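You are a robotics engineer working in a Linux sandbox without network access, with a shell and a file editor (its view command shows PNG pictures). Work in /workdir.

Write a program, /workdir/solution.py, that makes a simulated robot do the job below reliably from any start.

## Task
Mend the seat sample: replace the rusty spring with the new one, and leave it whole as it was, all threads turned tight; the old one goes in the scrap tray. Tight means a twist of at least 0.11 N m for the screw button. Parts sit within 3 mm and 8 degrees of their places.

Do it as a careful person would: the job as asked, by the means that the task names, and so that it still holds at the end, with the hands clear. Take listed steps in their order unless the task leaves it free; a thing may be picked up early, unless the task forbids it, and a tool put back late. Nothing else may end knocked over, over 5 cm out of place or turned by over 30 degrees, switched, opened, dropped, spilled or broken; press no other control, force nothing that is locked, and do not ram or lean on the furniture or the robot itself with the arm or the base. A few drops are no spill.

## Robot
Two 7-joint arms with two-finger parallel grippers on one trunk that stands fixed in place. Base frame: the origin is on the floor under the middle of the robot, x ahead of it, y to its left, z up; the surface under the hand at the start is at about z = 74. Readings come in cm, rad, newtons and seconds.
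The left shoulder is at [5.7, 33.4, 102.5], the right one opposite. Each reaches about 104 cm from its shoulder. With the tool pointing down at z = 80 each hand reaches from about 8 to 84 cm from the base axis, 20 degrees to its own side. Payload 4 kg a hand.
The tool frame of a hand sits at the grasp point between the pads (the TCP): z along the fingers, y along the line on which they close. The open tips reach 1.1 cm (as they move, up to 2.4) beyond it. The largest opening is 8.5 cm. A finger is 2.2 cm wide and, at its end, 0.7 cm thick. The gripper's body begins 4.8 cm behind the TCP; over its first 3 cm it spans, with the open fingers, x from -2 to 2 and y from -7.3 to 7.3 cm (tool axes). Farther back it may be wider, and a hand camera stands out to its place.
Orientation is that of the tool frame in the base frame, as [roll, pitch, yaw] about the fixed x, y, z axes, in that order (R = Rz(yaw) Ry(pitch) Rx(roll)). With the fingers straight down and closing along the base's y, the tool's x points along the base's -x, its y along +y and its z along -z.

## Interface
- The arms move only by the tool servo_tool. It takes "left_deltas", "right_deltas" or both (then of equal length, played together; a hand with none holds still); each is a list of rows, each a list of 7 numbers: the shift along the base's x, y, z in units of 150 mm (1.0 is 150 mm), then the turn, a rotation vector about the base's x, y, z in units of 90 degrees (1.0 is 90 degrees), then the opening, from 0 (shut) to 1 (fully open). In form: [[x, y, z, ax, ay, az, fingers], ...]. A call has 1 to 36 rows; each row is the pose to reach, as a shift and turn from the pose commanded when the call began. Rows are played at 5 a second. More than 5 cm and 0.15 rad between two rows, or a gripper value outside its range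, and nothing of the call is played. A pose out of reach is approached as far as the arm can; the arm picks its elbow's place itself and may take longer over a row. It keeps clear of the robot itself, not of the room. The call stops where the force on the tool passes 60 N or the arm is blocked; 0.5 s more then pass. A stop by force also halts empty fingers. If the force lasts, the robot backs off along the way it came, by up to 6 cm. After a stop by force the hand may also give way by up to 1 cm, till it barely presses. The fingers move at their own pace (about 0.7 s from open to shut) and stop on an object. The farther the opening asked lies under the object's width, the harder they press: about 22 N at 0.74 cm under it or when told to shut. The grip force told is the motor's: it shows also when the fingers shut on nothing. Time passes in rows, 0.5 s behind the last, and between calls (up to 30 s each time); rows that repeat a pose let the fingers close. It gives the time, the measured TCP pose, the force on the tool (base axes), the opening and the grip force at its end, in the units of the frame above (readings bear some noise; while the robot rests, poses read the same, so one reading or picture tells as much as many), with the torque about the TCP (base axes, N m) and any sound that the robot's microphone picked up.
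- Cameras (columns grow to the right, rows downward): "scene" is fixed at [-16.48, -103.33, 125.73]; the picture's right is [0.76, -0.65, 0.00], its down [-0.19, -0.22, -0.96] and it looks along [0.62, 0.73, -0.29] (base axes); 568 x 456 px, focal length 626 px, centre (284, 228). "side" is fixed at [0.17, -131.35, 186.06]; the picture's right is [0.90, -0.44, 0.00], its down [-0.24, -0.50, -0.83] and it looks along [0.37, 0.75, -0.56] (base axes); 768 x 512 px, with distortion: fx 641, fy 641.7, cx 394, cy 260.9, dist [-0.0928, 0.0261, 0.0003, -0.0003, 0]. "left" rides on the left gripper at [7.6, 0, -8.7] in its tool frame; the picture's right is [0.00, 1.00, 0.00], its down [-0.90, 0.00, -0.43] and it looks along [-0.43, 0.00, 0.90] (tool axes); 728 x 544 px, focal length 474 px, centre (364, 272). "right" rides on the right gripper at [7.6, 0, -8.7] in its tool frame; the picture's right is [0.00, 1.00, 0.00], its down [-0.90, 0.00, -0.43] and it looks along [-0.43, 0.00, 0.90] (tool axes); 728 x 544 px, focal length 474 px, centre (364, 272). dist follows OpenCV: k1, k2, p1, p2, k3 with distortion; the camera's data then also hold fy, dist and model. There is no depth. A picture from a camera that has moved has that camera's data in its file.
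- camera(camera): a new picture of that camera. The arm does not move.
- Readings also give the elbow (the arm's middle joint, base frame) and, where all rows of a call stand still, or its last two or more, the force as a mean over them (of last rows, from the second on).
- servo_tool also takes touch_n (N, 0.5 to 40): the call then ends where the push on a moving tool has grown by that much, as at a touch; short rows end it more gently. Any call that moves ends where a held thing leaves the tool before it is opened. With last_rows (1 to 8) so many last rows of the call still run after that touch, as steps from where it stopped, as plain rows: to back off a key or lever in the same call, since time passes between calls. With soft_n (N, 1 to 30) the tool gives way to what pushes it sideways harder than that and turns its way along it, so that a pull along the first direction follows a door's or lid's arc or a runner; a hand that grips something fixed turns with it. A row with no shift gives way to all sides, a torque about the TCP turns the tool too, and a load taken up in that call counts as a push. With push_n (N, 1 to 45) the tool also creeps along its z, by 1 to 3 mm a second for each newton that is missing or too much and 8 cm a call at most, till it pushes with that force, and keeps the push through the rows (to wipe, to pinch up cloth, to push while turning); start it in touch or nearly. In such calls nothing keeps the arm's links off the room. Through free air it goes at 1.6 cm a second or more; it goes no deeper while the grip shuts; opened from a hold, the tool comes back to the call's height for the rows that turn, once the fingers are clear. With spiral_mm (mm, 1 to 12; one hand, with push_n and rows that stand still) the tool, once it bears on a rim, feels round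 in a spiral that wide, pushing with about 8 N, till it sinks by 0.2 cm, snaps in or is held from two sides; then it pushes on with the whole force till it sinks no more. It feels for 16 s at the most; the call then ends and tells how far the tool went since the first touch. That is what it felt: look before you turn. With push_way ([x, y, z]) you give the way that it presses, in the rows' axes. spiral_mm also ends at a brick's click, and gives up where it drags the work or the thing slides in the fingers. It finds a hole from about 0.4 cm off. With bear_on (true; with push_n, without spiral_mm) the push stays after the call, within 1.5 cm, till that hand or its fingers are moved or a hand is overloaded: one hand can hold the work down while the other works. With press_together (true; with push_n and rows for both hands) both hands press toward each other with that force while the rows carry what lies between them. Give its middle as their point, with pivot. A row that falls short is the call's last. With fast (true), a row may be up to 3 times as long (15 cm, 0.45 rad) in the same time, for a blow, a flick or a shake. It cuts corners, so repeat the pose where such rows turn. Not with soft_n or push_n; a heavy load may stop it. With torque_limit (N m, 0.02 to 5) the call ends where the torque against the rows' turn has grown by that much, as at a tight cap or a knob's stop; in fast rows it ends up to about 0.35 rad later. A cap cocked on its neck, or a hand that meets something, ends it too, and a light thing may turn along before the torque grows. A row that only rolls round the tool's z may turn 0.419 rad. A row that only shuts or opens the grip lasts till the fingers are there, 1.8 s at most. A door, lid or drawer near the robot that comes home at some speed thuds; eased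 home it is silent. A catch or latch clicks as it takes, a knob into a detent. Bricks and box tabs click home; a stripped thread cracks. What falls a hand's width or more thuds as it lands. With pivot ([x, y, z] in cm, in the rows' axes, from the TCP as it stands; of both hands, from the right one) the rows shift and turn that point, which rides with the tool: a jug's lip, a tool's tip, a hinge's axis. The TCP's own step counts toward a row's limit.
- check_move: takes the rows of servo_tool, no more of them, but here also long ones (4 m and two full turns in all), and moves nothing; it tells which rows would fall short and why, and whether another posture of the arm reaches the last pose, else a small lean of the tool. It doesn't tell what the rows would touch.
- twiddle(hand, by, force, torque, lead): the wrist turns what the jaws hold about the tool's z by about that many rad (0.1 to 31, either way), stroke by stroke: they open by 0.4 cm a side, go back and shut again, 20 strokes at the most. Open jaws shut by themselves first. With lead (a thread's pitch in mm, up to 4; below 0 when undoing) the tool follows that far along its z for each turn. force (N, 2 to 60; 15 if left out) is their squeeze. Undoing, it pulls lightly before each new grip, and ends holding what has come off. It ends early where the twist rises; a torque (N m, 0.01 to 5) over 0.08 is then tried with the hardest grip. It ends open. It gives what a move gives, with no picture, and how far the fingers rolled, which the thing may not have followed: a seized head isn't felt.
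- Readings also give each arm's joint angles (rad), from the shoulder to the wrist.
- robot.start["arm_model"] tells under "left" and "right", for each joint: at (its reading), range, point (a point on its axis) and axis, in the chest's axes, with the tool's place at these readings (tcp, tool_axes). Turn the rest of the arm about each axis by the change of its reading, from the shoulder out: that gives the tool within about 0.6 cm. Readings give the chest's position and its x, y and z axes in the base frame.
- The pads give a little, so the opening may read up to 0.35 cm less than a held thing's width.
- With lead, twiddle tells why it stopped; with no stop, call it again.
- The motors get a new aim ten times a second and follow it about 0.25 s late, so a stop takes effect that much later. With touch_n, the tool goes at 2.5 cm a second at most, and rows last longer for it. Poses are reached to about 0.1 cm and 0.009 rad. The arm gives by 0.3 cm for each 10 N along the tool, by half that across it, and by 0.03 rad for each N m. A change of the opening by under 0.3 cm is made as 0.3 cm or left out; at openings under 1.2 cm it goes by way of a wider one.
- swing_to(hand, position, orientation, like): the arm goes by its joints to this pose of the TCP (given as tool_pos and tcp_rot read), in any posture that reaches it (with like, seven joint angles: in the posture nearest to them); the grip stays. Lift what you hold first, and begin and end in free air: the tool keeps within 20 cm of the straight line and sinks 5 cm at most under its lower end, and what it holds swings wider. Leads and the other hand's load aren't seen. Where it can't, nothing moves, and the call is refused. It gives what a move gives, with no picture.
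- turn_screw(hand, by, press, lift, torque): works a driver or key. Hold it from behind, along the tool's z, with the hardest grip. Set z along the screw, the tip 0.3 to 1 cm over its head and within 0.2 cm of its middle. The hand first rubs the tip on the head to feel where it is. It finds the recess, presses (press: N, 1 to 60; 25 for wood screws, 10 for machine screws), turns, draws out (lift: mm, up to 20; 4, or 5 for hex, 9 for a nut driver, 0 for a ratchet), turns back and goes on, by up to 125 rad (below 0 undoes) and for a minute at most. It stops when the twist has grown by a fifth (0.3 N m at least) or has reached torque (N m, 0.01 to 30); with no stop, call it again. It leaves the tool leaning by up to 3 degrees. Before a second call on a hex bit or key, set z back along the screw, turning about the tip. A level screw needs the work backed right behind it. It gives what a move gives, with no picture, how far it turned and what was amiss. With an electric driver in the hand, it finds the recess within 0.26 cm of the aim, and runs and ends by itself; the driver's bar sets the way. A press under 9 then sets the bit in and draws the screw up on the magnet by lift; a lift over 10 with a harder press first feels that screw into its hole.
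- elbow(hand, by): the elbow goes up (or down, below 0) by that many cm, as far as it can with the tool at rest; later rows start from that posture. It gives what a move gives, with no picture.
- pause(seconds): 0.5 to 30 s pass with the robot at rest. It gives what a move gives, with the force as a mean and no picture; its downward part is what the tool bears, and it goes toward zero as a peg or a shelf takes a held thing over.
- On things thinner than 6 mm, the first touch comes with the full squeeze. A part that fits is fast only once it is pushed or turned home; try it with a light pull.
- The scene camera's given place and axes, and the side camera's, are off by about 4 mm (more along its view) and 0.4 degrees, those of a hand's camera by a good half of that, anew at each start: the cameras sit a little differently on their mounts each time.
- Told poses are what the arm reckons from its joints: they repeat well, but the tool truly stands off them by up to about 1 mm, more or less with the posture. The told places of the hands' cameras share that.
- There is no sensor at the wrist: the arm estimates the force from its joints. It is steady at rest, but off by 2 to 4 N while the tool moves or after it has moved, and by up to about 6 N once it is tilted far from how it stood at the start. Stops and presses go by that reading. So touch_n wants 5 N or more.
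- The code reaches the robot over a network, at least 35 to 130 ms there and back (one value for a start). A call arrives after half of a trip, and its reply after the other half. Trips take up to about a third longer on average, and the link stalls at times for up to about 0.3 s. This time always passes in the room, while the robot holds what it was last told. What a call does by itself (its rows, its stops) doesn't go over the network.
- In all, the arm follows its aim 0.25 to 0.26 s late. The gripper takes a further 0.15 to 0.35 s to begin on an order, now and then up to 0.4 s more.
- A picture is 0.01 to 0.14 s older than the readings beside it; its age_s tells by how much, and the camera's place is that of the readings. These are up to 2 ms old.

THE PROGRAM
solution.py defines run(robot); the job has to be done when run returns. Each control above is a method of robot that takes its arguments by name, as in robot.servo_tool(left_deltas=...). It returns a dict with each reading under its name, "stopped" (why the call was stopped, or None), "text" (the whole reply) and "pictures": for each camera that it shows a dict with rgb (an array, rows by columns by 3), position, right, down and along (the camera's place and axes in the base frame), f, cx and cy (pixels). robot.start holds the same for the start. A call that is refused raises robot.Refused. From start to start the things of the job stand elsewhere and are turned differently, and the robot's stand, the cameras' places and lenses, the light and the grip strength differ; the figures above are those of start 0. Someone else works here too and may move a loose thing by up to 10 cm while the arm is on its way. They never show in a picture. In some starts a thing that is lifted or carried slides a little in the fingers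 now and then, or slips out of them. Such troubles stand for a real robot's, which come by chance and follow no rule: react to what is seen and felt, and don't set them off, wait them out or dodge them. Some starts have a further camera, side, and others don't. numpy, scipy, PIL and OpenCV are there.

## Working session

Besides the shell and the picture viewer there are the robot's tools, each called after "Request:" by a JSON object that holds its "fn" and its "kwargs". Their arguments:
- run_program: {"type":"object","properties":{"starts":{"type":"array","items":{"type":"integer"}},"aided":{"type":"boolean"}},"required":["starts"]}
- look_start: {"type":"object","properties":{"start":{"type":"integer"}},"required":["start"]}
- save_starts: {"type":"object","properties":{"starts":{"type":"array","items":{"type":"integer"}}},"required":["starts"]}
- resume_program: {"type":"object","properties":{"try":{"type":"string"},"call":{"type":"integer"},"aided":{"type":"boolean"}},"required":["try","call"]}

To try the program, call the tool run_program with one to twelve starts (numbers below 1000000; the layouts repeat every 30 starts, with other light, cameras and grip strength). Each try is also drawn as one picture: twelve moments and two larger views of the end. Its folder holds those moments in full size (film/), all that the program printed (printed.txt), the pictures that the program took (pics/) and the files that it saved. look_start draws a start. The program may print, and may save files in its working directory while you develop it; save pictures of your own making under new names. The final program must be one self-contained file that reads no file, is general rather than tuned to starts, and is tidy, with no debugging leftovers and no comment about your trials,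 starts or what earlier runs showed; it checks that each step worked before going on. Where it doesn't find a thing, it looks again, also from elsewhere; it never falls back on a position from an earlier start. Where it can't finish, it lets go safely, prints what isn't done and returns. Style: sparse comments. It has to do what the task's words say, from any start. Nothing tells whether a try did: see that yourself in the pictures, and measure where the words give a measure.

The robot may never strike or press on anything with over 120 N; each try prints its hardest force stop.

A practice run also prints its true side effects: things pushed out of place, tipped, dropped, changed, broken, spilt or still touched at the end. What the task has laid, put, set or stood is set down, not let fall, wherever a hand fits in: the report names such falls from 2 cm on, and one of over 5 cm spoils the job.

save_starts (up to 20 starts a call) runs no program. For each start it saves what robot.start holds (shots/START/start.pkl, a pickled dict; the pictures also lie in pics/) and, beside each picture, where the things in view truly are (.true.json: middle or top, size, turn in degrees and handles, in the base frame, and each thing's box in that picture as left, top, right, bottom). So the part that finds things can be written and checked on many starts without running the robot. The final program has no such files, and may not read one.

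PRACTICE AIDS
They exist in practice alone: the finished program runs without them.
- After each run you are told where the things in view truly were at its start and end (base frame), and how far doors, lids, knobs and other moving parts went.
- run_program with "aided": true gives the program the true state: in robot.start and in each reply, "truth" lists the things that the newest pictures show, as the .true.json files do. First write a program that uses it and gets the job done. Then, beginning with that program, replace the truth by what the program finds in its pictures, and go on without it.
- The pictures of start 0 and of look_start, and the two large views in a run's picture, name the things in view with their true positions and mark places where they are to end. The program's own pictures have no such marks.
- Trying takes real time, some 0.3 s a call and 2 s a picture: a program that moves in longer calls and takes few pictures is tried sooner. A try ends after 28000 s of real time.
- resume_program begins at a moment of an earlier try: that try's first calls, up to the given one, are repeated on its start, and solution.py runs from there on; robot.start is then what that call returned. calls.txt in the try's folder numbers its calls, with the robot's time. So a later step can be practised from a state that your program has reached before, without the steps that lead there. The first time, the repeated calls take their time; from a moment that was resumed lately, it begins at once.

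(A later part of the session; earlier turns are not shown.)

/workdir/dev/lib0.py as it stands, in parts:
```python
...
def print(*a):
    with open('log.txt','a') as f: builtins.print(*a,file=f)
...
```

```bash
cd /workdir && cat > dev/zoom.py <<'EOF'
import pickle,numpy as np,cv2,sys
def proj(p,X):
    d=np.asarray(X,float)-p['position']
    z=d@np.array(p['along'])
    return np.stack([p['cx']+p['f']*(d@np.array(p['right']))/z,p['cy']+p['f']*(d@np.array(p['down']))/z],-1)
def crop(p,X,r=50,s=3):
    u,v=proj(p,X); im=cv2.copyMakeBorder(p['rgb'][...,::-1],200,200,200,200,0)
    u=int(np.clip(u,-100,800))+200;v=int(np.clip(v,-100,640))+200
    return cv2.resize(im[v-r:v+r,u-r:u+r],None,fx=s,fy=s,interpolation=cv2.INTER_CUBIC)
if __name__=='__main__':
    R='runs/009_start0/'
    a=[];b=[]
    for n in('v0','over1','over2','over3','bare0'):
        p=pickle.load(open(R+n+'.pkl','rb')); print(n,p['position'],p['read']['left_tool_pos'])
        a.append(crop(p,[60.5,21.3,92])); b.append(crop(p,[60.5,-4.3,91]))
    c=[]
    for n in('v1','p1','h1','h3','bare1'):
        p=pickle.load(open(R+n+'.pkl','rb')); print(n,p['position'],p['read']['left_tool_pos'])
        c.append(crop(p,[60.5,21.3,93]))
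    cv2.imwrite('/tmp/m.png',np.vstack([np.hstack(a),np.hstack(b),np.hstack(c)]))
EOF
python3 dev/zoom.py
```

```text
v0 [ 60.57  23.08 112.73] [60.44, 15.51, 104.02]
over1 [ 60.54  23.1  108.55] [60.5, 15.5, 99.91]
over2 [ 60.72  23.16 108.63] [60.57, 15.54, 99.99]
over3 [ 60.66  23.09 108.69] [60.55, 15.49, 100.04]
bare0 [ 60.57  23.13 108.62] [60.51, 15.56, 99.98]
v1 [ 60.59  23.02 101.9 ] [60.45, 15.47, 93.19]
p1 [ 60.58  23.07 106.29] [60.47, 15.5, 97.57]
h1 [ 60.52  23.07 106.19] [60.45, 15.47, 97.54]
h3 [ 60.66  23.11 106.24] [60.56, 15.52, 97.52]
bare1 [ 60.52  18.73 104.66] [60.45, 11.14, 95.94]
```

View /tmp/m.png

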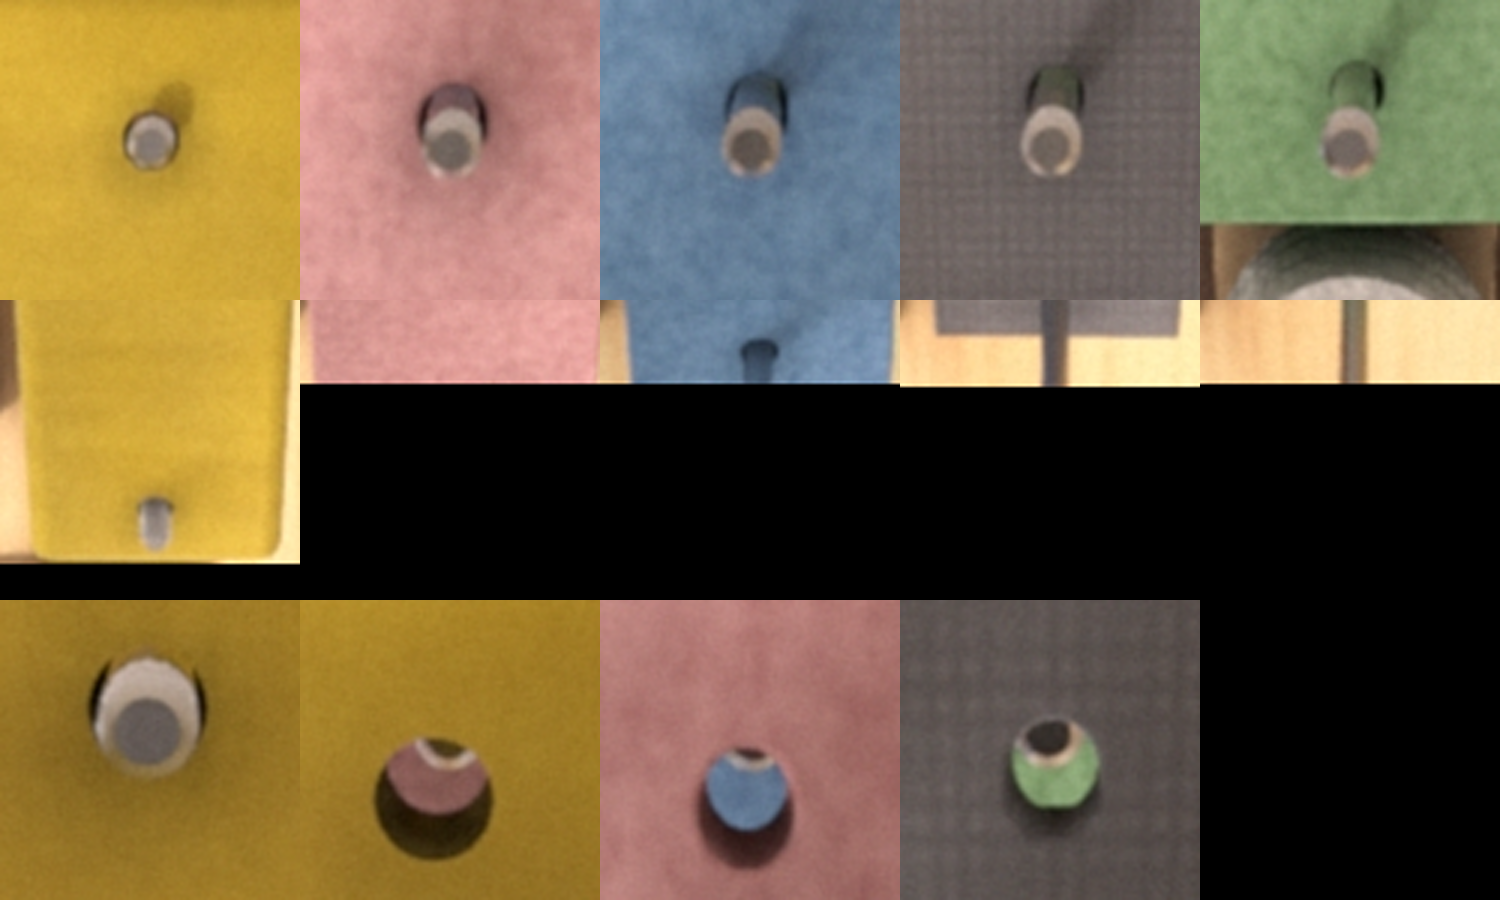

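```bash
cd /workdir && python3 - <<'EOF'
import pickle,numpy as np,cv2
ims=[]
for s,cam in((0,'left'),(7,'left'),(13,'right'),(21,'right')):
    p=pickle.load(open(f'shots/{s}/start.pkl','rb'))['pictures'][cam]
    im=(255*(p['rgb'][...,::-1]/255.)**0.6).astype(np.uint8)
    ims.append(np.hstack([im[320:544,40:230],im[320:544,498:688]]))
M=np.vstack([np.hstack(ims[:2]),np.hstack(ims[2:])])
cv2.imwrite('/tmp/m.png',cv2.resize(M,None,fx=2,fy=2,interpolation=cv2.INTER_CUBIC))
EOF
```

```text
(no output)
```

View /tmp/m.png

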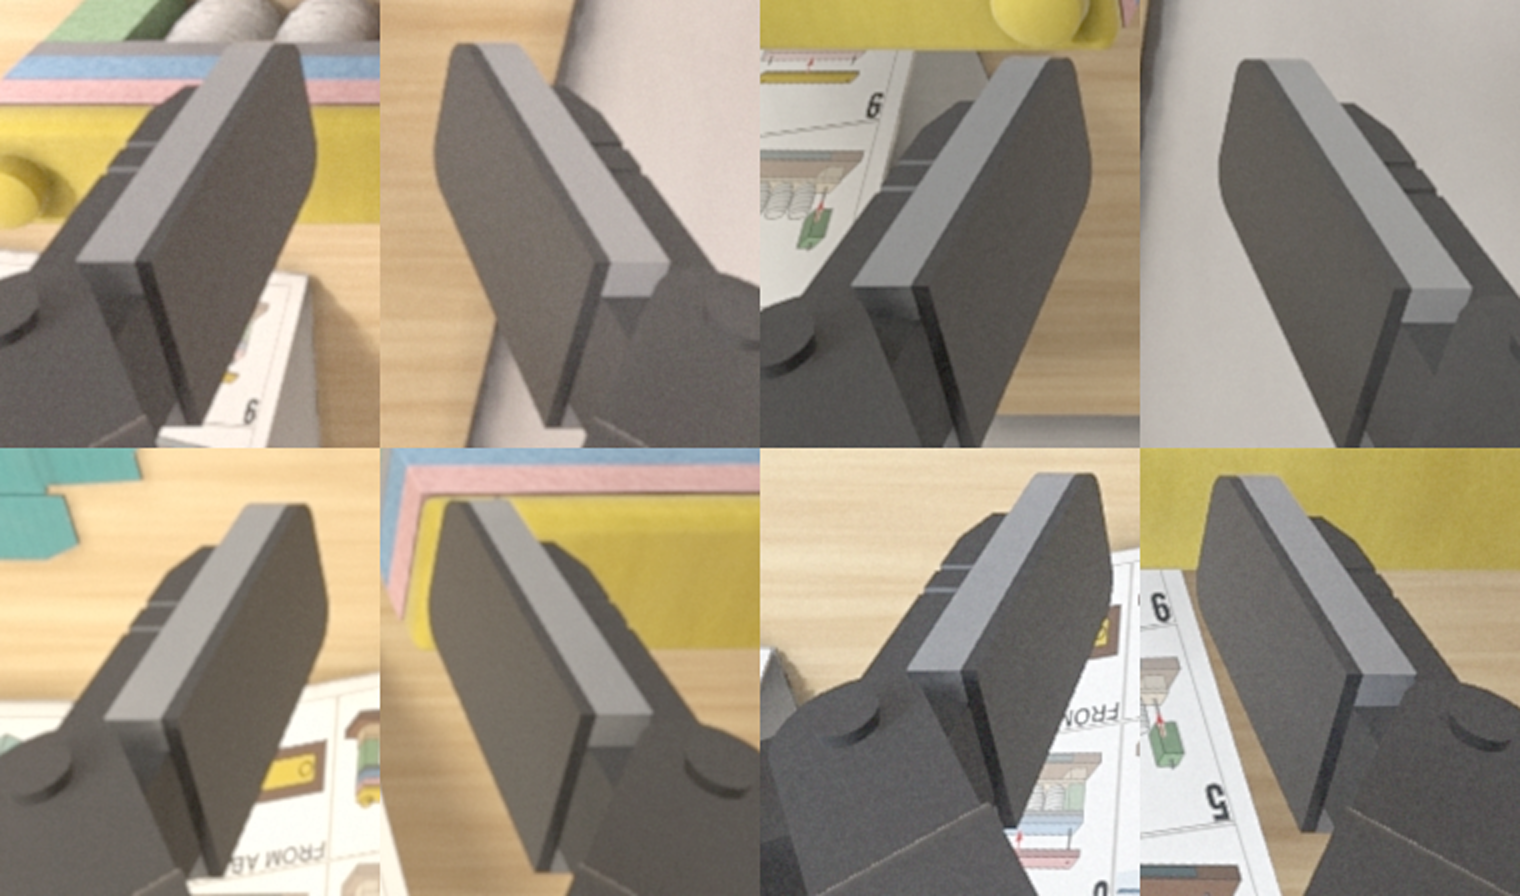

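```bash
cd /workdir && mkdir -p src && cat > src/a_geom.py <<'EOF'
"""Mends the seat sample: buttons off, pads off, springs swapped, pads on, buttons tight.

Lengths are in cm and angles in rad. A part's own frame has its origin in the middle of
its foot, z up and, for long parts, x along its length.
"""
from dataclasses import dataclass

import cv2
import numpy as np
from scipy.spatial.transform import Rotation

UP = np.array([0.0, 0.0, 1.0])


def turn(vector):
    return Rotation.from_rotvec(vector).as_matrix()


def turn_vector(matrix):
    return Rotation.from_matrix(matrix).as_rotvec()


def wrap(angle):
    return (angle + np.pi) % (2 * np.pi) - np.pi


class Pose:
    def __init__(self, p=(0, 0, 0), R=np.eye(3)):
        self.p = np.array(p, float)
        self.R = np.array(R, float)

    def __call__(self, points):
        return np.asarray(points, float) @ self.R.T + self.p

    def __mul__(self, other):
        return Pose(self(other.p), self.R @ other.R)

    def __add__(self, shift):
        return Pose(self.p + shift, self.R)

    def inverse(self):
        return Pose(-self.p @ self.R, self.R.T)

    @property
    def heading(self):
        return np.arctan2(self.R[1, 0], self.R[0, 0])

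    @property
    def tilt(self):
        return np.arccos(min(1.0, abs(self.R[2, 2])))


def upright(p, heading=0.0):
    return Pose(p, turn(heading * UP))


def pointing_down(p, heading):
    """Tool pose with the fingers straight down and the camera toward the heading."""
    return Pose(p, turn(heading * UP) @ np.diag([1.0, -1.0, -1.0]))


def finger_reach(opening):
    """How far the finger tips stand beyond the TCP."""
    return np.sqrt(5.7 ** 2 - (opening / 2 - 0.55) ** 2) - 3.24


def box(xs, ys, zs):
    return np.array([(x, y, z) for x in xs for y in ys for z in zs], float)


def rounded_box(length, width, height, radius):
    corners = box((-1, 1), (-1, 1), (-1, 1))
    ways = box(*[(0, 0.5, 1)] * 3)[1:]
    ways /= np.linalg.norm(ways, axis=1, keepdims=True)
    core = np.array([length, width, height]) / 2 - radius
    return (corners[:, None] * (core + radius * ways)).reshape(-1, 3) + height / 2 * UP


def lathe(profile, count=36):
    angles = np.arange(count) * 2 * np.pi / count
    return np.array([(r * np.cos(a), r * np.sin(a), z) for z, r in profile for a in angles])

EOF
cat > src/b_see.py <<'EOF'

# Colours as ranges of log(red/green), log(blue/green) and brightness, all relative to the table.
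COLOURS = {
    "wood": ((-0.12, 0.10), (-0.24, 0.20), (-0.75, 9)),
    "yellow": ((-0.17, 0.14), (-3, -0.33), (-1.4, 9)),
    "pink": ((0.0, 0.32), (0.24, 0.55), (-0.95, 9)),
    "blue": ((-1.2, -0.32), (0.45, 1.1), (-1.3, 9)),
    "green": ((-0.8, -0.28), (-0.25, 0.22), (-1.3, 9)),
    "grey": ((-0.27, -0.06), (0.24, 0.52), (-1.25, 9)),
    "white": ((-0.27, -0.07), (0.20, 0.52), (-0.55, 9)),
    "rust": ((0.22, 0.75), (-0.8, 0.03), (-1.9, 9)),
    "red": ((0.42, 2.0), (0.1, 0.7), (-2.0, 9)),
}


def log_colour(rgb):
    level = np.log(cv2.GaussianBlur(rgb.astype(np.float32), (0, 0), 0.8) + 2)
    return np.dstack([level[..., 0] - level[..., 1], level[..., 2] - level[..., 1], level[..., 1]])


def table_colour(rgb):
    """The commonest warm colour in the picture."""
    colours = log_colour(rgb)[::3, ::3].reshape(-1, 3)
    middle = np.array([0.2, -0.38, 5.1])
    for spread in (1.0, 0.6, 0.6):
        near = (np.abs(colours - middle) < spread * np.array([0.2, 0.22, 0.9])).all(1)
        if near.any():
            middle = np.median(colours[near], axis=0)
    return middle


def sample(image, uv, outside=0):
    uv = uv.astype(np.float32)
    return cv2.remap(image, uv[..., 0], uv[..., 1], cv2.INTER_LINEAR, borderValue=outside)


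class View:
    """A hand camera's picture; mount corrects the camera's place in the tool frame."""

    def __init__(self, picture, tool, opening, mount, table):
        told = Pose(picture["position"], np.array([picture[k] for k in ("right", "down", "along")]).T)
        self.camera = tool * mount * tool.inverse() * told
        self.tool = tool
        self.focal = picture["f"]
        self.centre = np.array([picture["cx"], picture["cy"]]) - 0.5
        self.rgb = cv2.GaussianBlur(picture["rgb"].astype(np.float32), (0, 0), 0.7)
        self.colour = log_colour(picture["rgb"]) - table
        self.masks = {}
        self.open = np.zeros(self.rgb.shape[:2], np.float32)
        self.open[3:-3, 3:-3] = 1
        inner, tip = opening / 2 - 0.03, finger_reach(opening)
        for side in (1, -1):
            for solid in (box((-1.2, 1.25), (inner, inner + 1.0), (tip + 0.1, tip - 3.9)),
                          box((-0.9, 0.9), (inner + 0.5, inner + 1.8), (tip - 0.6, tip - 4.5)),
                          box((-1.0, 2.2), (inner + 0.3, 8.0), (tip - 3.2, -6.0))):
                corners = self.project(tool(solid * (1, side, 1))).astype(np.int32)
                cv2.fillConvexPoly(self.open, cv2.convexHull(corners), 0)

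    def project(self, points):
        local = (points - self.camera.p) @ self.camera.R
        return self.centre + self.focal * local[..., :2] / np.maximum(local[..., 2:], 0.5)

    def mask(self, name):
        if name not in self.masks:
            low, high = np.array(COLOURS[name]).T
            self.masks[name] = ((self.colour > low) & (self.colour < high)).all(2).astype(np.float32)
        return self.masks[name]

    def nearest_edges(self, uv, normals, reach, inside):
        """Signed distance along each normal to the likeliest edge, and that edge's strength.

        inside names the colour behind the edge, or is "dark" for the darker side, or None.
        """
        steps = np.arange(-reach - 4, reach + 4.1, 0.5)
        lines = uv[:, None] + normals[:, None] * steps[:, None]
        along = normals[:, None, ::-1] * (1, -1)
        profile = np.sqrt(sum(sample(self.rgb, lines + k * along) for k in (-1, 0, 1)) / 3)
        change = profile[:, 10:-6] - profile[:, 6:-10]
        strength = np.maximum(change.sum(2), 0) / 1.7 if inside == "dark" else np.linalg.norm(change, axis=2)
        steps = steps[8:-8]
        score = np.minimum(strength, 1.5 + 0.2 * strength) * np.exp(-0.5 * (steps / reach) ** 2)
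        gate = np.ones_like(score)
        if inside in COLOURS:
            match = sample(self.mask(inside), lines)
            gate = (match[:, :-16] + match[:, 3:-13]) / 2 * (1 - 0.35 * (match[:, 16:] + match[:, 13:-3]))
        peak = np.zeros(score.shape, bool)
        peak[:, 1:-1] = (strength[:, 1:-1] >= strength[:, :-2]) & (strength[:, 1:-1] > strength[:, 2:])
        rows, best = np.arange(len(uv)), np.argmax(score * gate * peak, axis=1)
        left, top, right = (strength[rows, np.clip(best + k, 0, len(steps) - 1)] for k in (-1, 0, 1))
        between = 0.25 * (right - left) / np.maximum(2 * top - left - right, 1e-6)
        return steps[best] + np.clip(between, -0.25, 0.25), top * (gate * peak)[rows, best]


@dataclass
class Edges:
    """Points on a model's edges, with the next point along each so that the inside lies to its right."""
    points: np.ndarray
    ahead: np.ndarray
    inside: str = None
    weight: float = 1.0


def trace(corners, uv, spacing, inside, weight=1.0):
    """Edge points at even steps in the picture along the line through the corners."""
    run = np.r_[0, np.cumsum(np.linalg.norm(np.diff(uv, axis=0), axis=1))]
    count = int(np.clip(run[-1] / spacing, 4, 600))
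    at = (np.arange(count) + 0.5) * run[-1] / count
    points, ahead = (np.array([np.interp(at + k, run, c) for c in corners.T]).T for k in (0, 0.3))
    return Edges(points, ahead, inside, weight)


def silhouette(view, pose, solid, inside, spacing=5.0, weight=1.0):
    solid = solid[(pose(solid) - view.camera.p) @ view.camera.R[:, 2] > 1]
    uv = view.project(pose(solid))
    loop = cv2.convexHull(uv.astype(np.float32), returnPoints=False)[:, 0]
    loop = np.r_[loop, loop[0]]
    return trace(solid[loop], uv[loop], spacing, inside, weight)


@dataclass
class Fit:
    pose: Pose
    narrowing: float
    match: float
    seen: float


def fit(views, start, model, spread, reaches, masked=True):
    """Moves a model until its edges lie on those in the pictures.

    model(view, pose) lists its Edges. spread is how far off the start may be: shifts along
    and turns about the model's axes, then the share by which it may be narrower along y.
    """
    def moved(x):
        x = x * spread
        return start * Pose(x[:3], turn(x[3:6])) * Pose(R=np.diag([1, 1 - x[6], 1]))

    state = np.zeros(7)
    for reach in reaches:
        found, total = [], 0
        for view in views:
            pose = moved(state)
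            for edges in model(view, pose):
                uv = view.project(pose(edges.points))
                normals = (view.project(pose(edges.ahead)) - uv)[:, ::-1] * (1, -1)
                normals /= np.linalg.norm(normals, axis=1, keepdims=True) + 1e-9
                keep = np.minimum(*(sample(view.open, (uv + k * normals)[None])[0] for k in (-2, 2))) > 0.99
                keep |= not masked
                total += len(uv) * edges.weight
                if keep.any():
                    uv, normals = uv[keep], normals[keep]
                    offset, strength = view.nearest_edges(uv, normals, reach, edges.inside)
                    found.append((view, edges.points[keep], uv + normals * offset[:, None], normals,
                                  np.clip(strength / 0.3 - 0.5, 0, 1), np.full(len(uv), edges.weight)))
        if not found:
            return Fit(start, 0.0, 0.0, 0.0)

        def misses(x):
            pose = moved(x)
            return np.concatenate([((view.project(pose(points)) - uv) * normals).sum(1)
                                   for view, points, uv, normals, _, _ in found])

        clear, weights = (np.concatenate([item[k] for item in found]) for k in (4, 5))
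        for scale in np.array([0.5, 0.3, 0.2, 0.15]) * reach + 0.2:
            miss = misses(state)
            slopes = np.array([misses(state + step) - miss for step in np.eye(7) * 1e-3]).T / 1e-3
            trust = clear * weights / (1 + (miss / scale) ** 2) ** 2 / (2 * scale) ** 2
            state -= np.linalg.solve(slopes.T * trust @ slopes + np.eye(7), slopes.T @ (trust * miss) + state)
    x = state * spread
    match = (clear * weights * (np.abs(misses(state)) < 1.3)).sum() / weights.sum()
    return Fit(start * Pose(x[:3], turn(x[3:6])), x[6], match, weights.sum() / total)

EOF
cat > dev/off.py <<'EOF'
import pickle,json,glob,sys,os
src=''.join(open(f).read() for f in sorted(glob.glob('/workdir/src/[a-y]_*.py')))
open('/tmp/whole.py','w').write(src)
exec(compile(src,'/tmp/whole.py','exec'))
np.set_printoptions(precision=3,suppress=True,linewidth=200)
def toolof(r,h): return Pose(r[h+'_tool_pos'],Rotation.from_euler('xyz',r[h+'_tcp_rot']).as_matrix())
def startview(s,h,mount=Pose()):
    st=pickle.load(open(f'/workdir/shots/{s}/start.pkl','rb')); p=st['pictures'][h]
    return View(p,toolof(st,h),st[h+'_gripper_width'],mount,table_colour(p['rgb']))
def starttruth(s):
    T=[]
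    for c in('left','right','scene','side'):
        f=f'/workdir/shots/{s}/pics/000_{c}.true.json'
        if os.path.exists(f):
            for t in json.load(open(f))['things']:
                if not any(u['name']==t['name'] and u['centre']==t['centre'] for u in T): T.append(t)
    return T
def oldview(path,s,mount=Pose(),h='left'):
    p=pickle.load(open('/workdir/runs/'+path+'.pkl','rb')); st=pickle.load(open(f'/workdir/shots/{s}/start.pkl','rb'))
    v=View(p,toolof(p['read'],h),p['read'][h+'_gripper_width'],mount,table_colour(st['pictures'][h]['rgb'])); v.truth=p['truth']; v.read=p['read']
    return v
def canvas(v,s=1,gamma=1): return cv2.resize((255*(v.rgb[...,::-1]/255)**gamma).astype(np.uint8),None,fx=s,fy=s,interpolation=cv2.INTER_CUBIC)
def dots(im,uv,s=1,c=(0,0,255),r=1):
    for u in uv:
        if abs(u).max()<3000: cv2.circle(im,tuple(np.round(((u+.5)*s-.5)*16).astype(int)),int(r*16),c,-1,cv2.LINE_AA,4)
def overlay(v,pose,model,s=1,im=None,c=(0,0,255),gamma=1,nar=0):
    im=canvas(v,s,gamma) if im is None else im
    pose=pose*Pose(R=np.diag([1,1-nar,1]))
    for e in model(v,pose): dots(im,v.project(pose(e.points)),s,c)
    return im
def grid(ims,cols,out='/tmp/m.png',scale=1):
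    h=max(i.shape[0] for i in ims);w=max(i.shape[1] for i in ims)
    M=np.zeros((-(-len(ims)//cols)*h,cols*w,3),np.uint8)
    for k,i in enumerate(ims): M[k//cols*h:k//cols*h+i.shape[0],k%cols*w:k%cols*w+i.shape[1]]=i
    cv2.imwrite(out,cv2.resize(M,None,fx=scale,fy=scale,interpolation=cv2.INTER_AREA))
def around(im,v,X,r,s):
    u=((v.project(np.array(X,float))+.5)*s).astype(int)+600; im=cv2.copyMakeBorder(im,600,600,600,600,0)
    u=np.clip(u,r,[im.shape[1]-r,im.shape[0]-r])
    return im[u[1]-r:u[1]+r,u[0]-r:u[0]+r]
PAL={'wood':(120,180,220),'yellow':(0,255,255),'pink':(200,120,255),'blue':(255,100,0),'green':(0,200,0),'grey':(110,110,110),'white':(255,255,255),'rust':(0,80,200),'red':(0,0,255)}
def classes(v):
    im=np.zeros(v.rgb.shape,np.uint8)
    for k,c in PAL.items(): im[v.mask(k)>0]=c
    im[v.open==0]//=3
    return im
EOF
cat > /tmp/t.py <<'EOF'
exec(open('/workdir/dev/off.py').read())
vs=[startview(0,'left'),startview(15,'left'),startview(20,'right'),oldview('009_start0/bare0',0),oldview('009_start0/h3',0),oldview('009_start0/h1',0)]
grid([x for v in vs for x in(canvas(v),classes(v))],4,scale=.55)
for s in range(30):
    T=starttruth(s); c=[t for t in T if t['name']=='cover pad'][0]['centre']; n=[t['centre'] for t in T if t['name']=='spring' and t['centre'][2]<78]
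    st=pickle.load(open(f'shots/{s}/start.pkl','rb'))
    print(s,c[:2],np.array(n[0][:2])-c[:2] if n else None,st['left_joint angles'][6],st['right_joint angles'][6],end=' | ')
EOF
python3 /tmp/t.py
```

```text
0 [60.5, 8.5] [-2.5 24.2] 2.48 2.513 | 1 [60.5, 8.5] [-17.3  19.7] 2.677 2.464 | 2 [55.5, 13.5] [-15.   21.6] 2.958 2.475 | 3 [60.5, 8.5] [-11.6   1.7] 2.704 2.471 | 4 [60.5, 8.5] [-6.7 26.4] 2.848 2.499 | 5 [65.5, 18.5] [-11.1  25.2] 2.293 2.464 | 6 [65.5, 18.5] [10.5 11.9] 2.534 2.347 | 7 [55.5, 18.5] [ 2.1 27.5] -2.737 2.478 | 8 [55.5, 13.5] [-12.   26.5] 2.779 2.391 | 9 [60.5, 8.5] [-12.4  -1.1] 2.639 2.498 | 10 [65.5, 8.5] [-8.4 28.5] 2.691 2.539 | 11 [60.5, 13.5] [-16.6  14.3] 2.674 2.484 | 12 [60.5, 8.5] [-14.7  18.8] 2.618 2.534 | 13 [55.5, 8.5] [-17.9   5.7] 2.602 2.587 | 14 [60.5, 8.5] [-10.7  16.9] 2.836 2.522 | 15 [60.5, 18.5] [-7.1 22.6] -2.843 2.391 | 16 [60.5, 8.5] [12.7 10.5] 2.58 2.546 | 17 [60.5, 8.5] [-10.5  20.7] 2.819 2.452 | 18 [65.5, 8.5] [-13.4   8.9] 2.709 2.503 | 19 [60.5, 8.5] [-16.9  10.8] 2.766 2.51 | 20 [60.5, 8.5] [-12.8  10.9] 2.597 2.517 | 21 [55.5, 8.5] [-10.3  19.1] 2.826 2.484 | 22 [60.5, 13.5] [-13.1   7.8] 2.311 2.433 | 23 [60.5, 8.5] [-2.7 26.5] 2.854 2.503 | 24 [60.5, 8.5] [-13.7   5.6] 2.686 2.52 | 25 [60.5, 8.5] [-14.8  17.5] 2.688 2.513 | 26 [60.5, 8.5] [-15.    3.4] 2.693 2.468 | 27 [55.5, 13.5] [-1.1 27.1] 2.531 2.492 | 28 [60.5, 18.5] [-8.5 22.6] 2.82 2.403 | 29 [60.5, 8.5] [-13.5  11.1] 2.691 2.515 | 
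```

View /tmp/m.png

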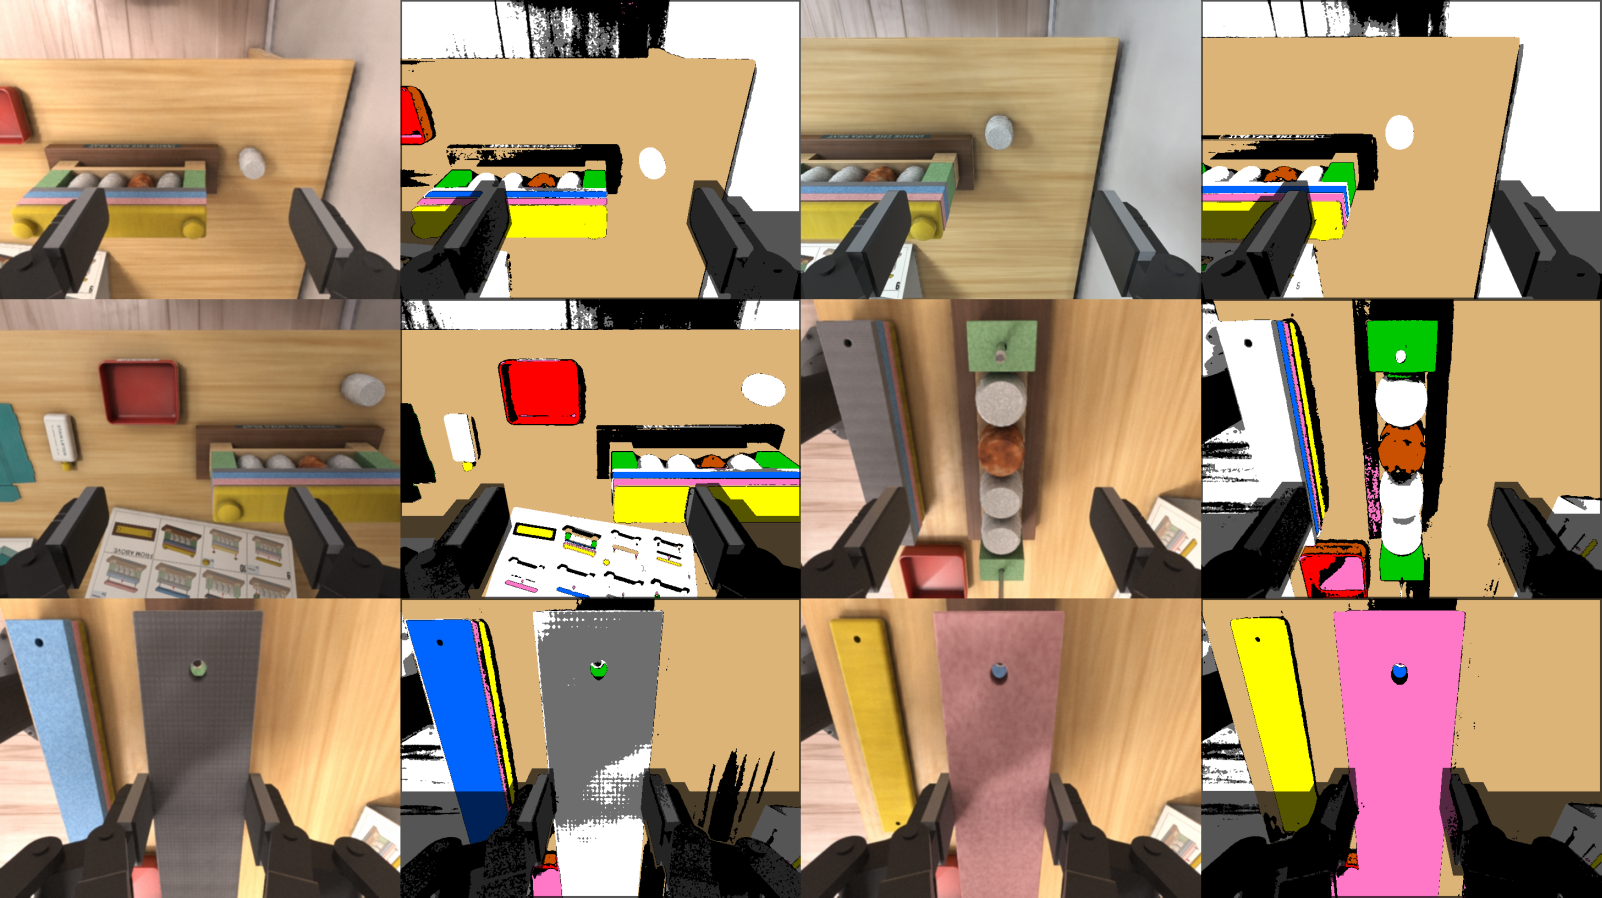

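```bash
cd /workdir && cat > /tmp/t.py <<'EOF'
exec(open('/workdir/dev/off.py').read())
# lines: (a, b, inside) for the +y finger; inside lies to the right going a->b
P=dict(yi=4.25,zt=1.1,xf=-1.1,yc=4.38,yd=5.0,ze=1.0,zf=-2.65)
def lines(P):
    yi,zt,xf,yc,yd,ze,zf=P.values()
    return [((-.6,yi,zt),(.6,yi,zt)),((xf,yi,-2.2),(xf,yi,.4)),((1.1,yc,.4),(1.1,yc,-2.5)),((1.1,yd,-2.5),(1.1,yd,-.6)),((1.1,4.3,ze),(1.1,4.9,ze)),((1.1,4.9,zf),(1.1,4.45,zf))]
def model_of(P):
    def model(view,pose):
        out=[]
        for side in(1,-1):
            for a,b in lines(P):
                c=np.array([a,b][::side])*(1,side,1)
                out.append(trace(c,view.project(pose(c)),3.,'dark'))
        return out
    return model
v=startview(0,'left')
m=model_of(P)
im=overlay(v,v.tool,m,2,gamma=.6)
for e in m(v,v.tool):
    uv=v.project(v.tool(e.points)); n=(v.project(v.tool(e.ahead))-uv)[:,::-1]*(1,-1); n/=np.linalg.norm(n,axis=1,keepdims=True)
    dots(im,(uv+4*n)[len(uv)//2:][:1],2,(0,255,0),2)
cv2.imwrite('/tmp/m.png',im[600:])
EOF
python3 /tmp/t.py
```

```text
(no output)
```

View /tmp/m.png

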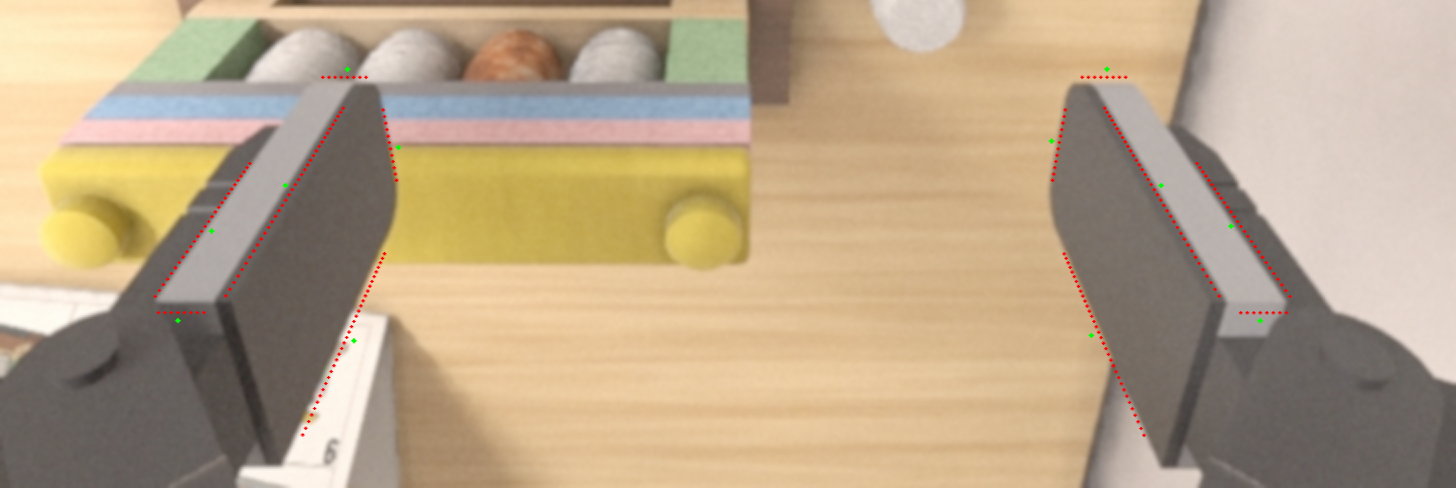

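```bash
cd /workdir && cat > /tmp/t.py <<'EOF'
exec(open('/workdir/dev/off.py').read())
import time
P=dict(yi=4.25,zt=1.1,xf=-1.1,yc=4.38,yd=5.0,ze=1.0,zf=-2.65)
def lines(P):
    yi,zt,xf,yc,yd,ze,zf=P.values()
    return [((-.6,yi,zt),(.6,yi,zt)),((xf,yi,-2.2),(xf,yi,.4)),((1.1,yc,.4),(1.1,yc,-2.5)),((1.1,yd,-2.5),(1.1,yd,-.6)),((1.1,4.3,ze),(1.1,4.9,ze)),((1.1,4.45,zf),(1.1,4.9,zf))]
def model_of(P):
    def model(view,pose):
        out=[]
        for side in(1,-1):
            for a,b in lines(P):
                c=np.array([a,b][::side])*(1,side,1)
                out.append(trace(c,view.project(pose(c)),3.,'dark'))
        return out
    return model
V=[startview(s,h) for s in range(30) for h in('left','right')]
spread=np.array([.3,.3,.3,.005,.005,.005,0.003])
m=model_of(P)
t=time.time()
res=[]
for v in V:
    fs=[fit([v],v.tool*Pose((dx,dy,0)),m,spread,(14,8,4,3),False) for dx,dy in((0,0),(.3,0),(-.3,0),(0,.3),(0,-.3))]
    f=max(fs,key=lambda f:f.match); E=v.tool.inverse()*f.pose
    r=[]
    for e in m(v,f.pose):
        pose=f.pose*Pose(R=np.diag([1,1-f.narrowing,1]))
        uv=v.project(pose(e.points)); n=(v.project(pose(e.ahead))-uv)[:,::-1]*(1,-1); n/=np.linalg.norm(n,axis=1,keepdims=True)
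        o,st=v.nearest_edges(uv,n,4,'dark'); r.append(np.median(o))
    res.append(np.r_[E.p,turn_vector(E.R)*1000,f.narrowing*1000,f.match,sum(g.match>f.match-.1 for g in fs),r])
res=np.array(res); print(time.time()-t)
print(np.median(res,0)); print(res.std(0)); print(res[:,7].round(2)); print(res[:,8])
EOF
python3 /tmp/t.py
```

```text
11.921843767166138
[ 0.04   0.036  0.071  0.06  -0.476  0.571  0.111  0.738  2.    -0.034  0.051  0.034 -2.355 -0.206  0.082 -0.012 -0.032 -0.016 -2.03  -0.308 -0.006]
[0.164 0.146 0.201 2.199 1.266 1.904 1.461 0.053 0.918 0.816 0.115 0.07  0.993 1.692 0.572 0.578 0.153 0.081 0.881 1.862 0.542]
[0.74 0.75 0.75 0.73 0.77 0.76 0.74 0.75 0.75 0.64 0.76 0.62 0.76 0.75 0.74 0.76 0.76 0.62 0.76 0.75 0.73 0.75 0.73 0.62 0.73 0.62 0.72 0.72 0.74 0.74 0.68 0.74 0.73 0.74 0.78 0.74 0.77 0.59 0.74
 0.75 0.72 0.64 0.73 0.52 0.73 0.61 0.75 0.74 0.74 0.74 0.72 0.77 0.76 0.74 0.72 0.74 0.72 0.74 0.64 0.74]
[3. 4. 1. 2. 2. 3. 3. 3. 1. 2. 1. 2. 4. 2. 3. 1. 3. 2. 1. 3. 2. 2. 3. 2. 4. 2. 2. 2. 1. 2. 4. 4. 2. 3. 2. 3. 3. 2. 2. 2. 2. 2. 3. 2. 1. 4. 1. 2. 2. 1. 5. 2. 2. 2. 2. 2. 1. 3. 2. 2.]
```

```bash
cd /workdir && cat > /tmp/t.py <<'EOF'
exec(open('/workdir/dev/off.py').read())
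import time
from scipy.optimize import least_squares
P=dict(yi=4.25,zt=1.1,xf=-1.1,yc=4.38,yd=5.03,ze=1.0,zf=-2.65,xn=1.1)
def lines(P):
    yi,zt,xf,yc,yd,ze,zf,xn=P.values()
    return [((-.6,yi,zt),(.6,yi,zt)),((xf,yi,-2.2),(xf,yi,.4)),((xn,yc,.4),(xn,yc,-2.5)),((xn,yd,-2.5),(xn,yd,-.6)),((xn,4.3,ze),(xn,4.9,ze)),((xn,4.45,zf),(xn,4.9,zf))]
def model_of(P):
    def model(view,pose):
        out=[]
        for side in(1,-1):
            for a,b in lines(P):
                c=np.array([a,b][::side])*(1,side,1)
                out.append(trace(c,view.project(pose(c)),3.,'dark'))
        return out
    return model
def coarse(v,m):
    es=m(v,v.tool); pts=np.concatenate([e.points for e in es]); ah=np.concatenate([e.ahead for e in es])
    n=(v.project(v.tool(ah))-v.project(v.tool(pts)))[:,::-1]*(1,-1); n/=np.linalg.norm(n,axis=1,keepdims=True)
    g=cv2.GaussianBlur(np.log(v.rgb.sum(2)+10),(0,0),1.5)
    sh=box(*[np.arange(-.72,.73,.06)]*3)
    uv=v.project(v.tool(pts+sh[:,None]))
    sc=np.clip(sample(g,uv+2*n)-sample(g,uv-2*n),-.3,.3).sum(1)
    return sh[np.argmax(sc)]
V=[startview(s,h) for s in range(30) for h in('left','right')]
spread=np.array([.3,.3,.3,.005,.005,.005,0.002])
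t=time.time()
m=model_of(P); C=[coarse(v,m) for v in V]; print(time.time()-t)
for it in range(4):
    m=model_of(P); res=[]; obs=[]
    for v,c in zip(V,C):
        f=fit([v],v.tool*Pose(c),m,spread,(4,3,2),False); E=v.tool.inverse()*f.pose
        r=[];o2=[]
        for e in m(v,f.pose):
            pose=f.pose*Pose(R=np.diag([1,1-f.narrowing,1]))
            uv=v.project(pose(e.points)); n=(v.project(pose(e.ahead))-uv)[:,::-1]*(1,-1); n/=np.linalg.norm(n,axis=1,keepdims=True)
            o,st=v.nearest_edges(uv,n,3,'dark'); r.append(np.median(o)); o2.append((uv+n*o[:,None],(st>.3)))
        obs.append(o2)
        res.append(np.r_[E.p,turn_vector(E.R)*1000,f.narrowing*1000,f.match,r])
    res=np.array(res)
    print(np.median(res,0)); print(res.std(0),res[:,7].min())
    keys=list(P)
    def F(x):
        Q=dict(zip(keys,x[:8])); out=[]; L=lines(Q)
        for i,(v,o2) in enumerate(zip(V,obs)):
            y=x[8+7*i:15+7*i]; pose=v.tool*Pose(y[:3],turn(y[3:6]/1000))*Pose(R=np.diag([1,1-y[6]/1000,1])); k=0
            for side in(1,-1):
                for a,b in L:
                    A,B=v.project(pose(np.array([a,b])*(1,side,1))); d=(B-A)/np.linalg.norm(B-A); uv,ok=o2[k]; k+=1
                    out.append((uv[ok]-A)@np.array([d[1],-d[0]])/1.0)
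            out.append(y/[.2,.2,.2,4.4,4.4,4.4,1.5])
        out.append((x[:8]-[4.25,1.1,-1.1,4.38,5.03,1,-2.65,1.1])/.3)
        return np.concatenate(out)
    x0=np.r_[list(P.values()),res[:,:7].ravel()]
    r0=F(x0); J=np.zeros((len(r0),len(x0)))
    # block jacobian
    sizes=[sum(ok.sum() for _,ok in o2)+7 for o2 in obs]; st=np.r_[0,np.cumsum(sizes)]
    for k in range(8): d=x0.copy(); d[k]+=1e-4; J[:,k]=(F(d)-r0)/1e-4
    for k in range(7):
        d=x0.copy(); d[8+k::7]+=1e-4; c=(F(d)-r0)/1e-4
        for i in range(len(V)): J[st[i]:st[i+1],8+7*i+k]=c[st[i]:st[i+1]]
    dx=np.zeros(len(x0))
    for _ in range(5):
        r=r0+J@dx; w=1/(1+(r/.7)**2)
        for i in range(len(V)): w[st[i+1]-7:st[i+1]]=1
        dx=-np.linalg.solve(J.T*w@J,J.T@(w*r0))
    x=x0+dx; P=dict(zip(keys,x[:8].round(3))); print(P.values(),x[8:].reshape(-1,7).std(0))
EOF
python3 /tmp/t.py | sed 's/np.float64//g'
```

```text
20.144517183303833
[ 0.026  0.055  0.078  0.376 -0.148  0.638  0.486  0.735 -0.019  0.075  0.041 -1.507 -0.853  0.019 -0.004 -0.041 -0.028 -0.818 -0.308 -0.024]
[0.169 0.145 0.254 2.524 1.408 2.645 1.089 0.064 0.887 0.633 0.558 0.964 1.491 0.329 1.102 0.917 0.329 0.921 1.692 0.276] 0.4866916981133275
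dict_values([(0.369), (-7.751), (6.813), (0.35), (0.421), (-7.836), (-8.124), (7.053)]) [0.046 0.055 0.073 2.839 1.805 2.944 0.999]
[-0.04   0.042  0.18   0.01   0.004 -0.007 -0.     0.006 -3.    -1.408 -0.873 -1.184 -3.    -3.    -3.    -0.409 -0.896 -0.99  -3.    -3.   ]
[0.176 0.152 0.261 0.179 0.076 0.04  0.002 0.006 0.    1.198 1.305 1.278 0.    0.    0.    1.423 1.22  1.261 0.    0.   ] 0.0
dict_values([(-0.019), (1.1), (7.6), (0.007), (0.006), (1.0), (-2.65), (7.561)]) [0.038 0.037 0.    0.471 0.217 0.123 0.003]
[-0.05   0.037  0.179 -0.002  0.    -0.017 -0.     0.049 -0.353 -0.457 -1.553 -1.798 -0.823 -3.    -0.852 -1.346 -1.045 -1.225 -0.52  -3.   ]
[0.178 0.16  0.261 0.259 0.161 0.397 0.001 0.048 1.044 1.67  1.493 1.516 1.4   0.67  1.119 1.61  1.44  1.72  1.042 0.154] 0.0
dict_values([(-0.01), (-2.702), (7.539), (0.018), (-0.025), (-4.16), (-5.476), (7.527)]) [0.068 0.086 0.005 0.606 0.387 0.34  0.001]
[-0.039  0.054  0.176  0.007  0.     0.     0.     0.027 -0.769 -0.742 -1.1   -0.963 -3.    -3.    -0.464 -1.015 -1.244 -0.928 -3.    -3.   ]
[0.178 0.154 0.261 0.225 0.076 0.451 0.001 0.042 1.185 1.635 1.708 1.434 0.    0.    0.967 1.767 1.455 1.589 0.    0.   ] 0.0
dict_values([(-0.011), (-8.095), (7.554), (0.003), (0.005), (1.0), (-2.65), (7.56)]) [0.026 0.036 0.003 0.661 0.379 0.838 0.001]
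```

```bash
cd /workdir && sed -i 's|out.append((x\[:8\]-\[4.25,1.1,-1.1,4.38,5.03,1,-2.65,1.1\])/.3)|out.append((x[:8]-[4.25,1.1,-1.1,4.38,5.03,1,-2.65,1.1])/[1e-5,.1,.1,.1,.1,.1,.1,.1])|' /tmp/t.py && python3 /tmp/t.py | sed 's/np.float64//g'
```

```text
21.252758264541626
[ 0.026  0.055  0.078  0.376 -0.148  0.638  0.486  0.735 -0.019  0.075  0.041 -1.507 -0.853  0.019 -0.004 -0.041 -0.028 -0.818 -0.308 -0.024]
[0.169 0.145 0.254 2.524 1.408 2.645 1.089 0.064 0.887 0.633 0.558 0.964 1.491 0.329 1.102 0.917 0.329 0.921 1.692 0.276] 0.4866916981133275
dict_values([(4.25), (1.204), (-1.111), (4.341), (5.004), (1.01), (-2.604), (1.15)]) [0.167 0.144 0.248 2.826 1.812 2.954 1.008]
[ 0.032  0.064  0.01  -0.015 -0.306  0.787 -0.031  0.727 -0.02   0.042  0.018 -1.126 -0.552  0.048 -0.025 -0.071 -0.033 -0.479 -0.275  0.005]
[0.171 0.149 0.271 2.467 1.44  2.83  1.111 0.051 0.306 0.482 0.409 0.944 1.593 0.514 1.033 0.515 0.084 0.861 1.608 0.319] 0.4396666678859386
dict_values([(4.25), (1.242), (-1.11), (4.348), (5.012), (1.059), (-2.557), (1.141)]) [0.17  0.149 0.27  2.731 2.014 3.329 1.084]
[ 0.027  0.064  0.019  0.023 -0.39   1.193 -0.028  0.725 -0.025  0.034  0.021 -1.122 -0.372  0.02  -0.043 -0.091 -0.033 -0.692 -0.454 -0.02 ]
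[0.166 0.148 0.259 2.289 1.421 2.749 1.091 0.051 0.704 0.256 0.104 0.956 1.476 1.018 1.13  0.596 0.084 0.829 1.475 0.902] 0.5796366684371606
dict_values([(4.25), (1.253), (-1.108), (4.343), (5.007), (1.067), (-2.553), (1.15)]) [0.165 0.148 0.258 2.604 1.977 3.332 1.095]
[ 0.034  0.062  0.004  0.021 -0.323  0.917 -0.083  0.727 -0.04   0.038  0.018 -0.958 -0.353  0.038 -0.036 -0.081 -0.026 -0.692 -0.263 -0.015]
[0.167 0.146 0.262 2.277 1.42  2.669 1.043 0.052 0.859 0.259 0.087 1.001 1.55  0.972 1.207 0.616 0.078 0.812 1.475 0.853] 0.5780864955177383
dict_values([(4.25), (1.253), (-1.104), (4.35), (5.014), (1.092), (-2.543), (1.143)]) [0.167 0.146 0.259 2.528 1.959 3.274 1.035]
```

```bash
cd /workdir && python3 - <<'EOF'
s=open('/tmp/t.py').read()
s=s[:s.index('V=[')]+'''
P=dict(yi=4.25,zt=1.25,xf=-1.1,yc=4.35,yd=5.01,ze=1.08,zf=-2.55,xn=1.14)
m=model_of(P);ims=[]
spread=np.array([.3,.3,.3,.005,.005,.005,0.002])
for s,h in((0,'left'),(7,'left'),(13,'right'),(21,'right')):
    v=startview(s,h); f=fit([v],v.tool*Pose(coarse(v,m)),m,spread,(4,3,2),False)
    im=canvas(v,3,.6)
    for e in m(v,f.pose):
        pose=f.pose
        uv=v.project(pose(e.points)); n=(v.project(pose(e.ahead))-uv)[:,::-1]*(1,-1); n/=np.linalg.norm(n,axis=1,keepdims=True)
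        o,st=v.nearest_edges(uv,n,4,'dark'); dots(im,uv,3,r=.8); dots(im,uv+n*o[:,None],3,(0,255,0),.8)
    ims.append(np.hstack([im[990:1590,210:630],im[990:1590,1550:1970]]))
grid(ims,2)
'''
open('/tmp/t2.py','w').write(s)
EOF
python3 /tmp/t2.py
```

```text
(no output)
```

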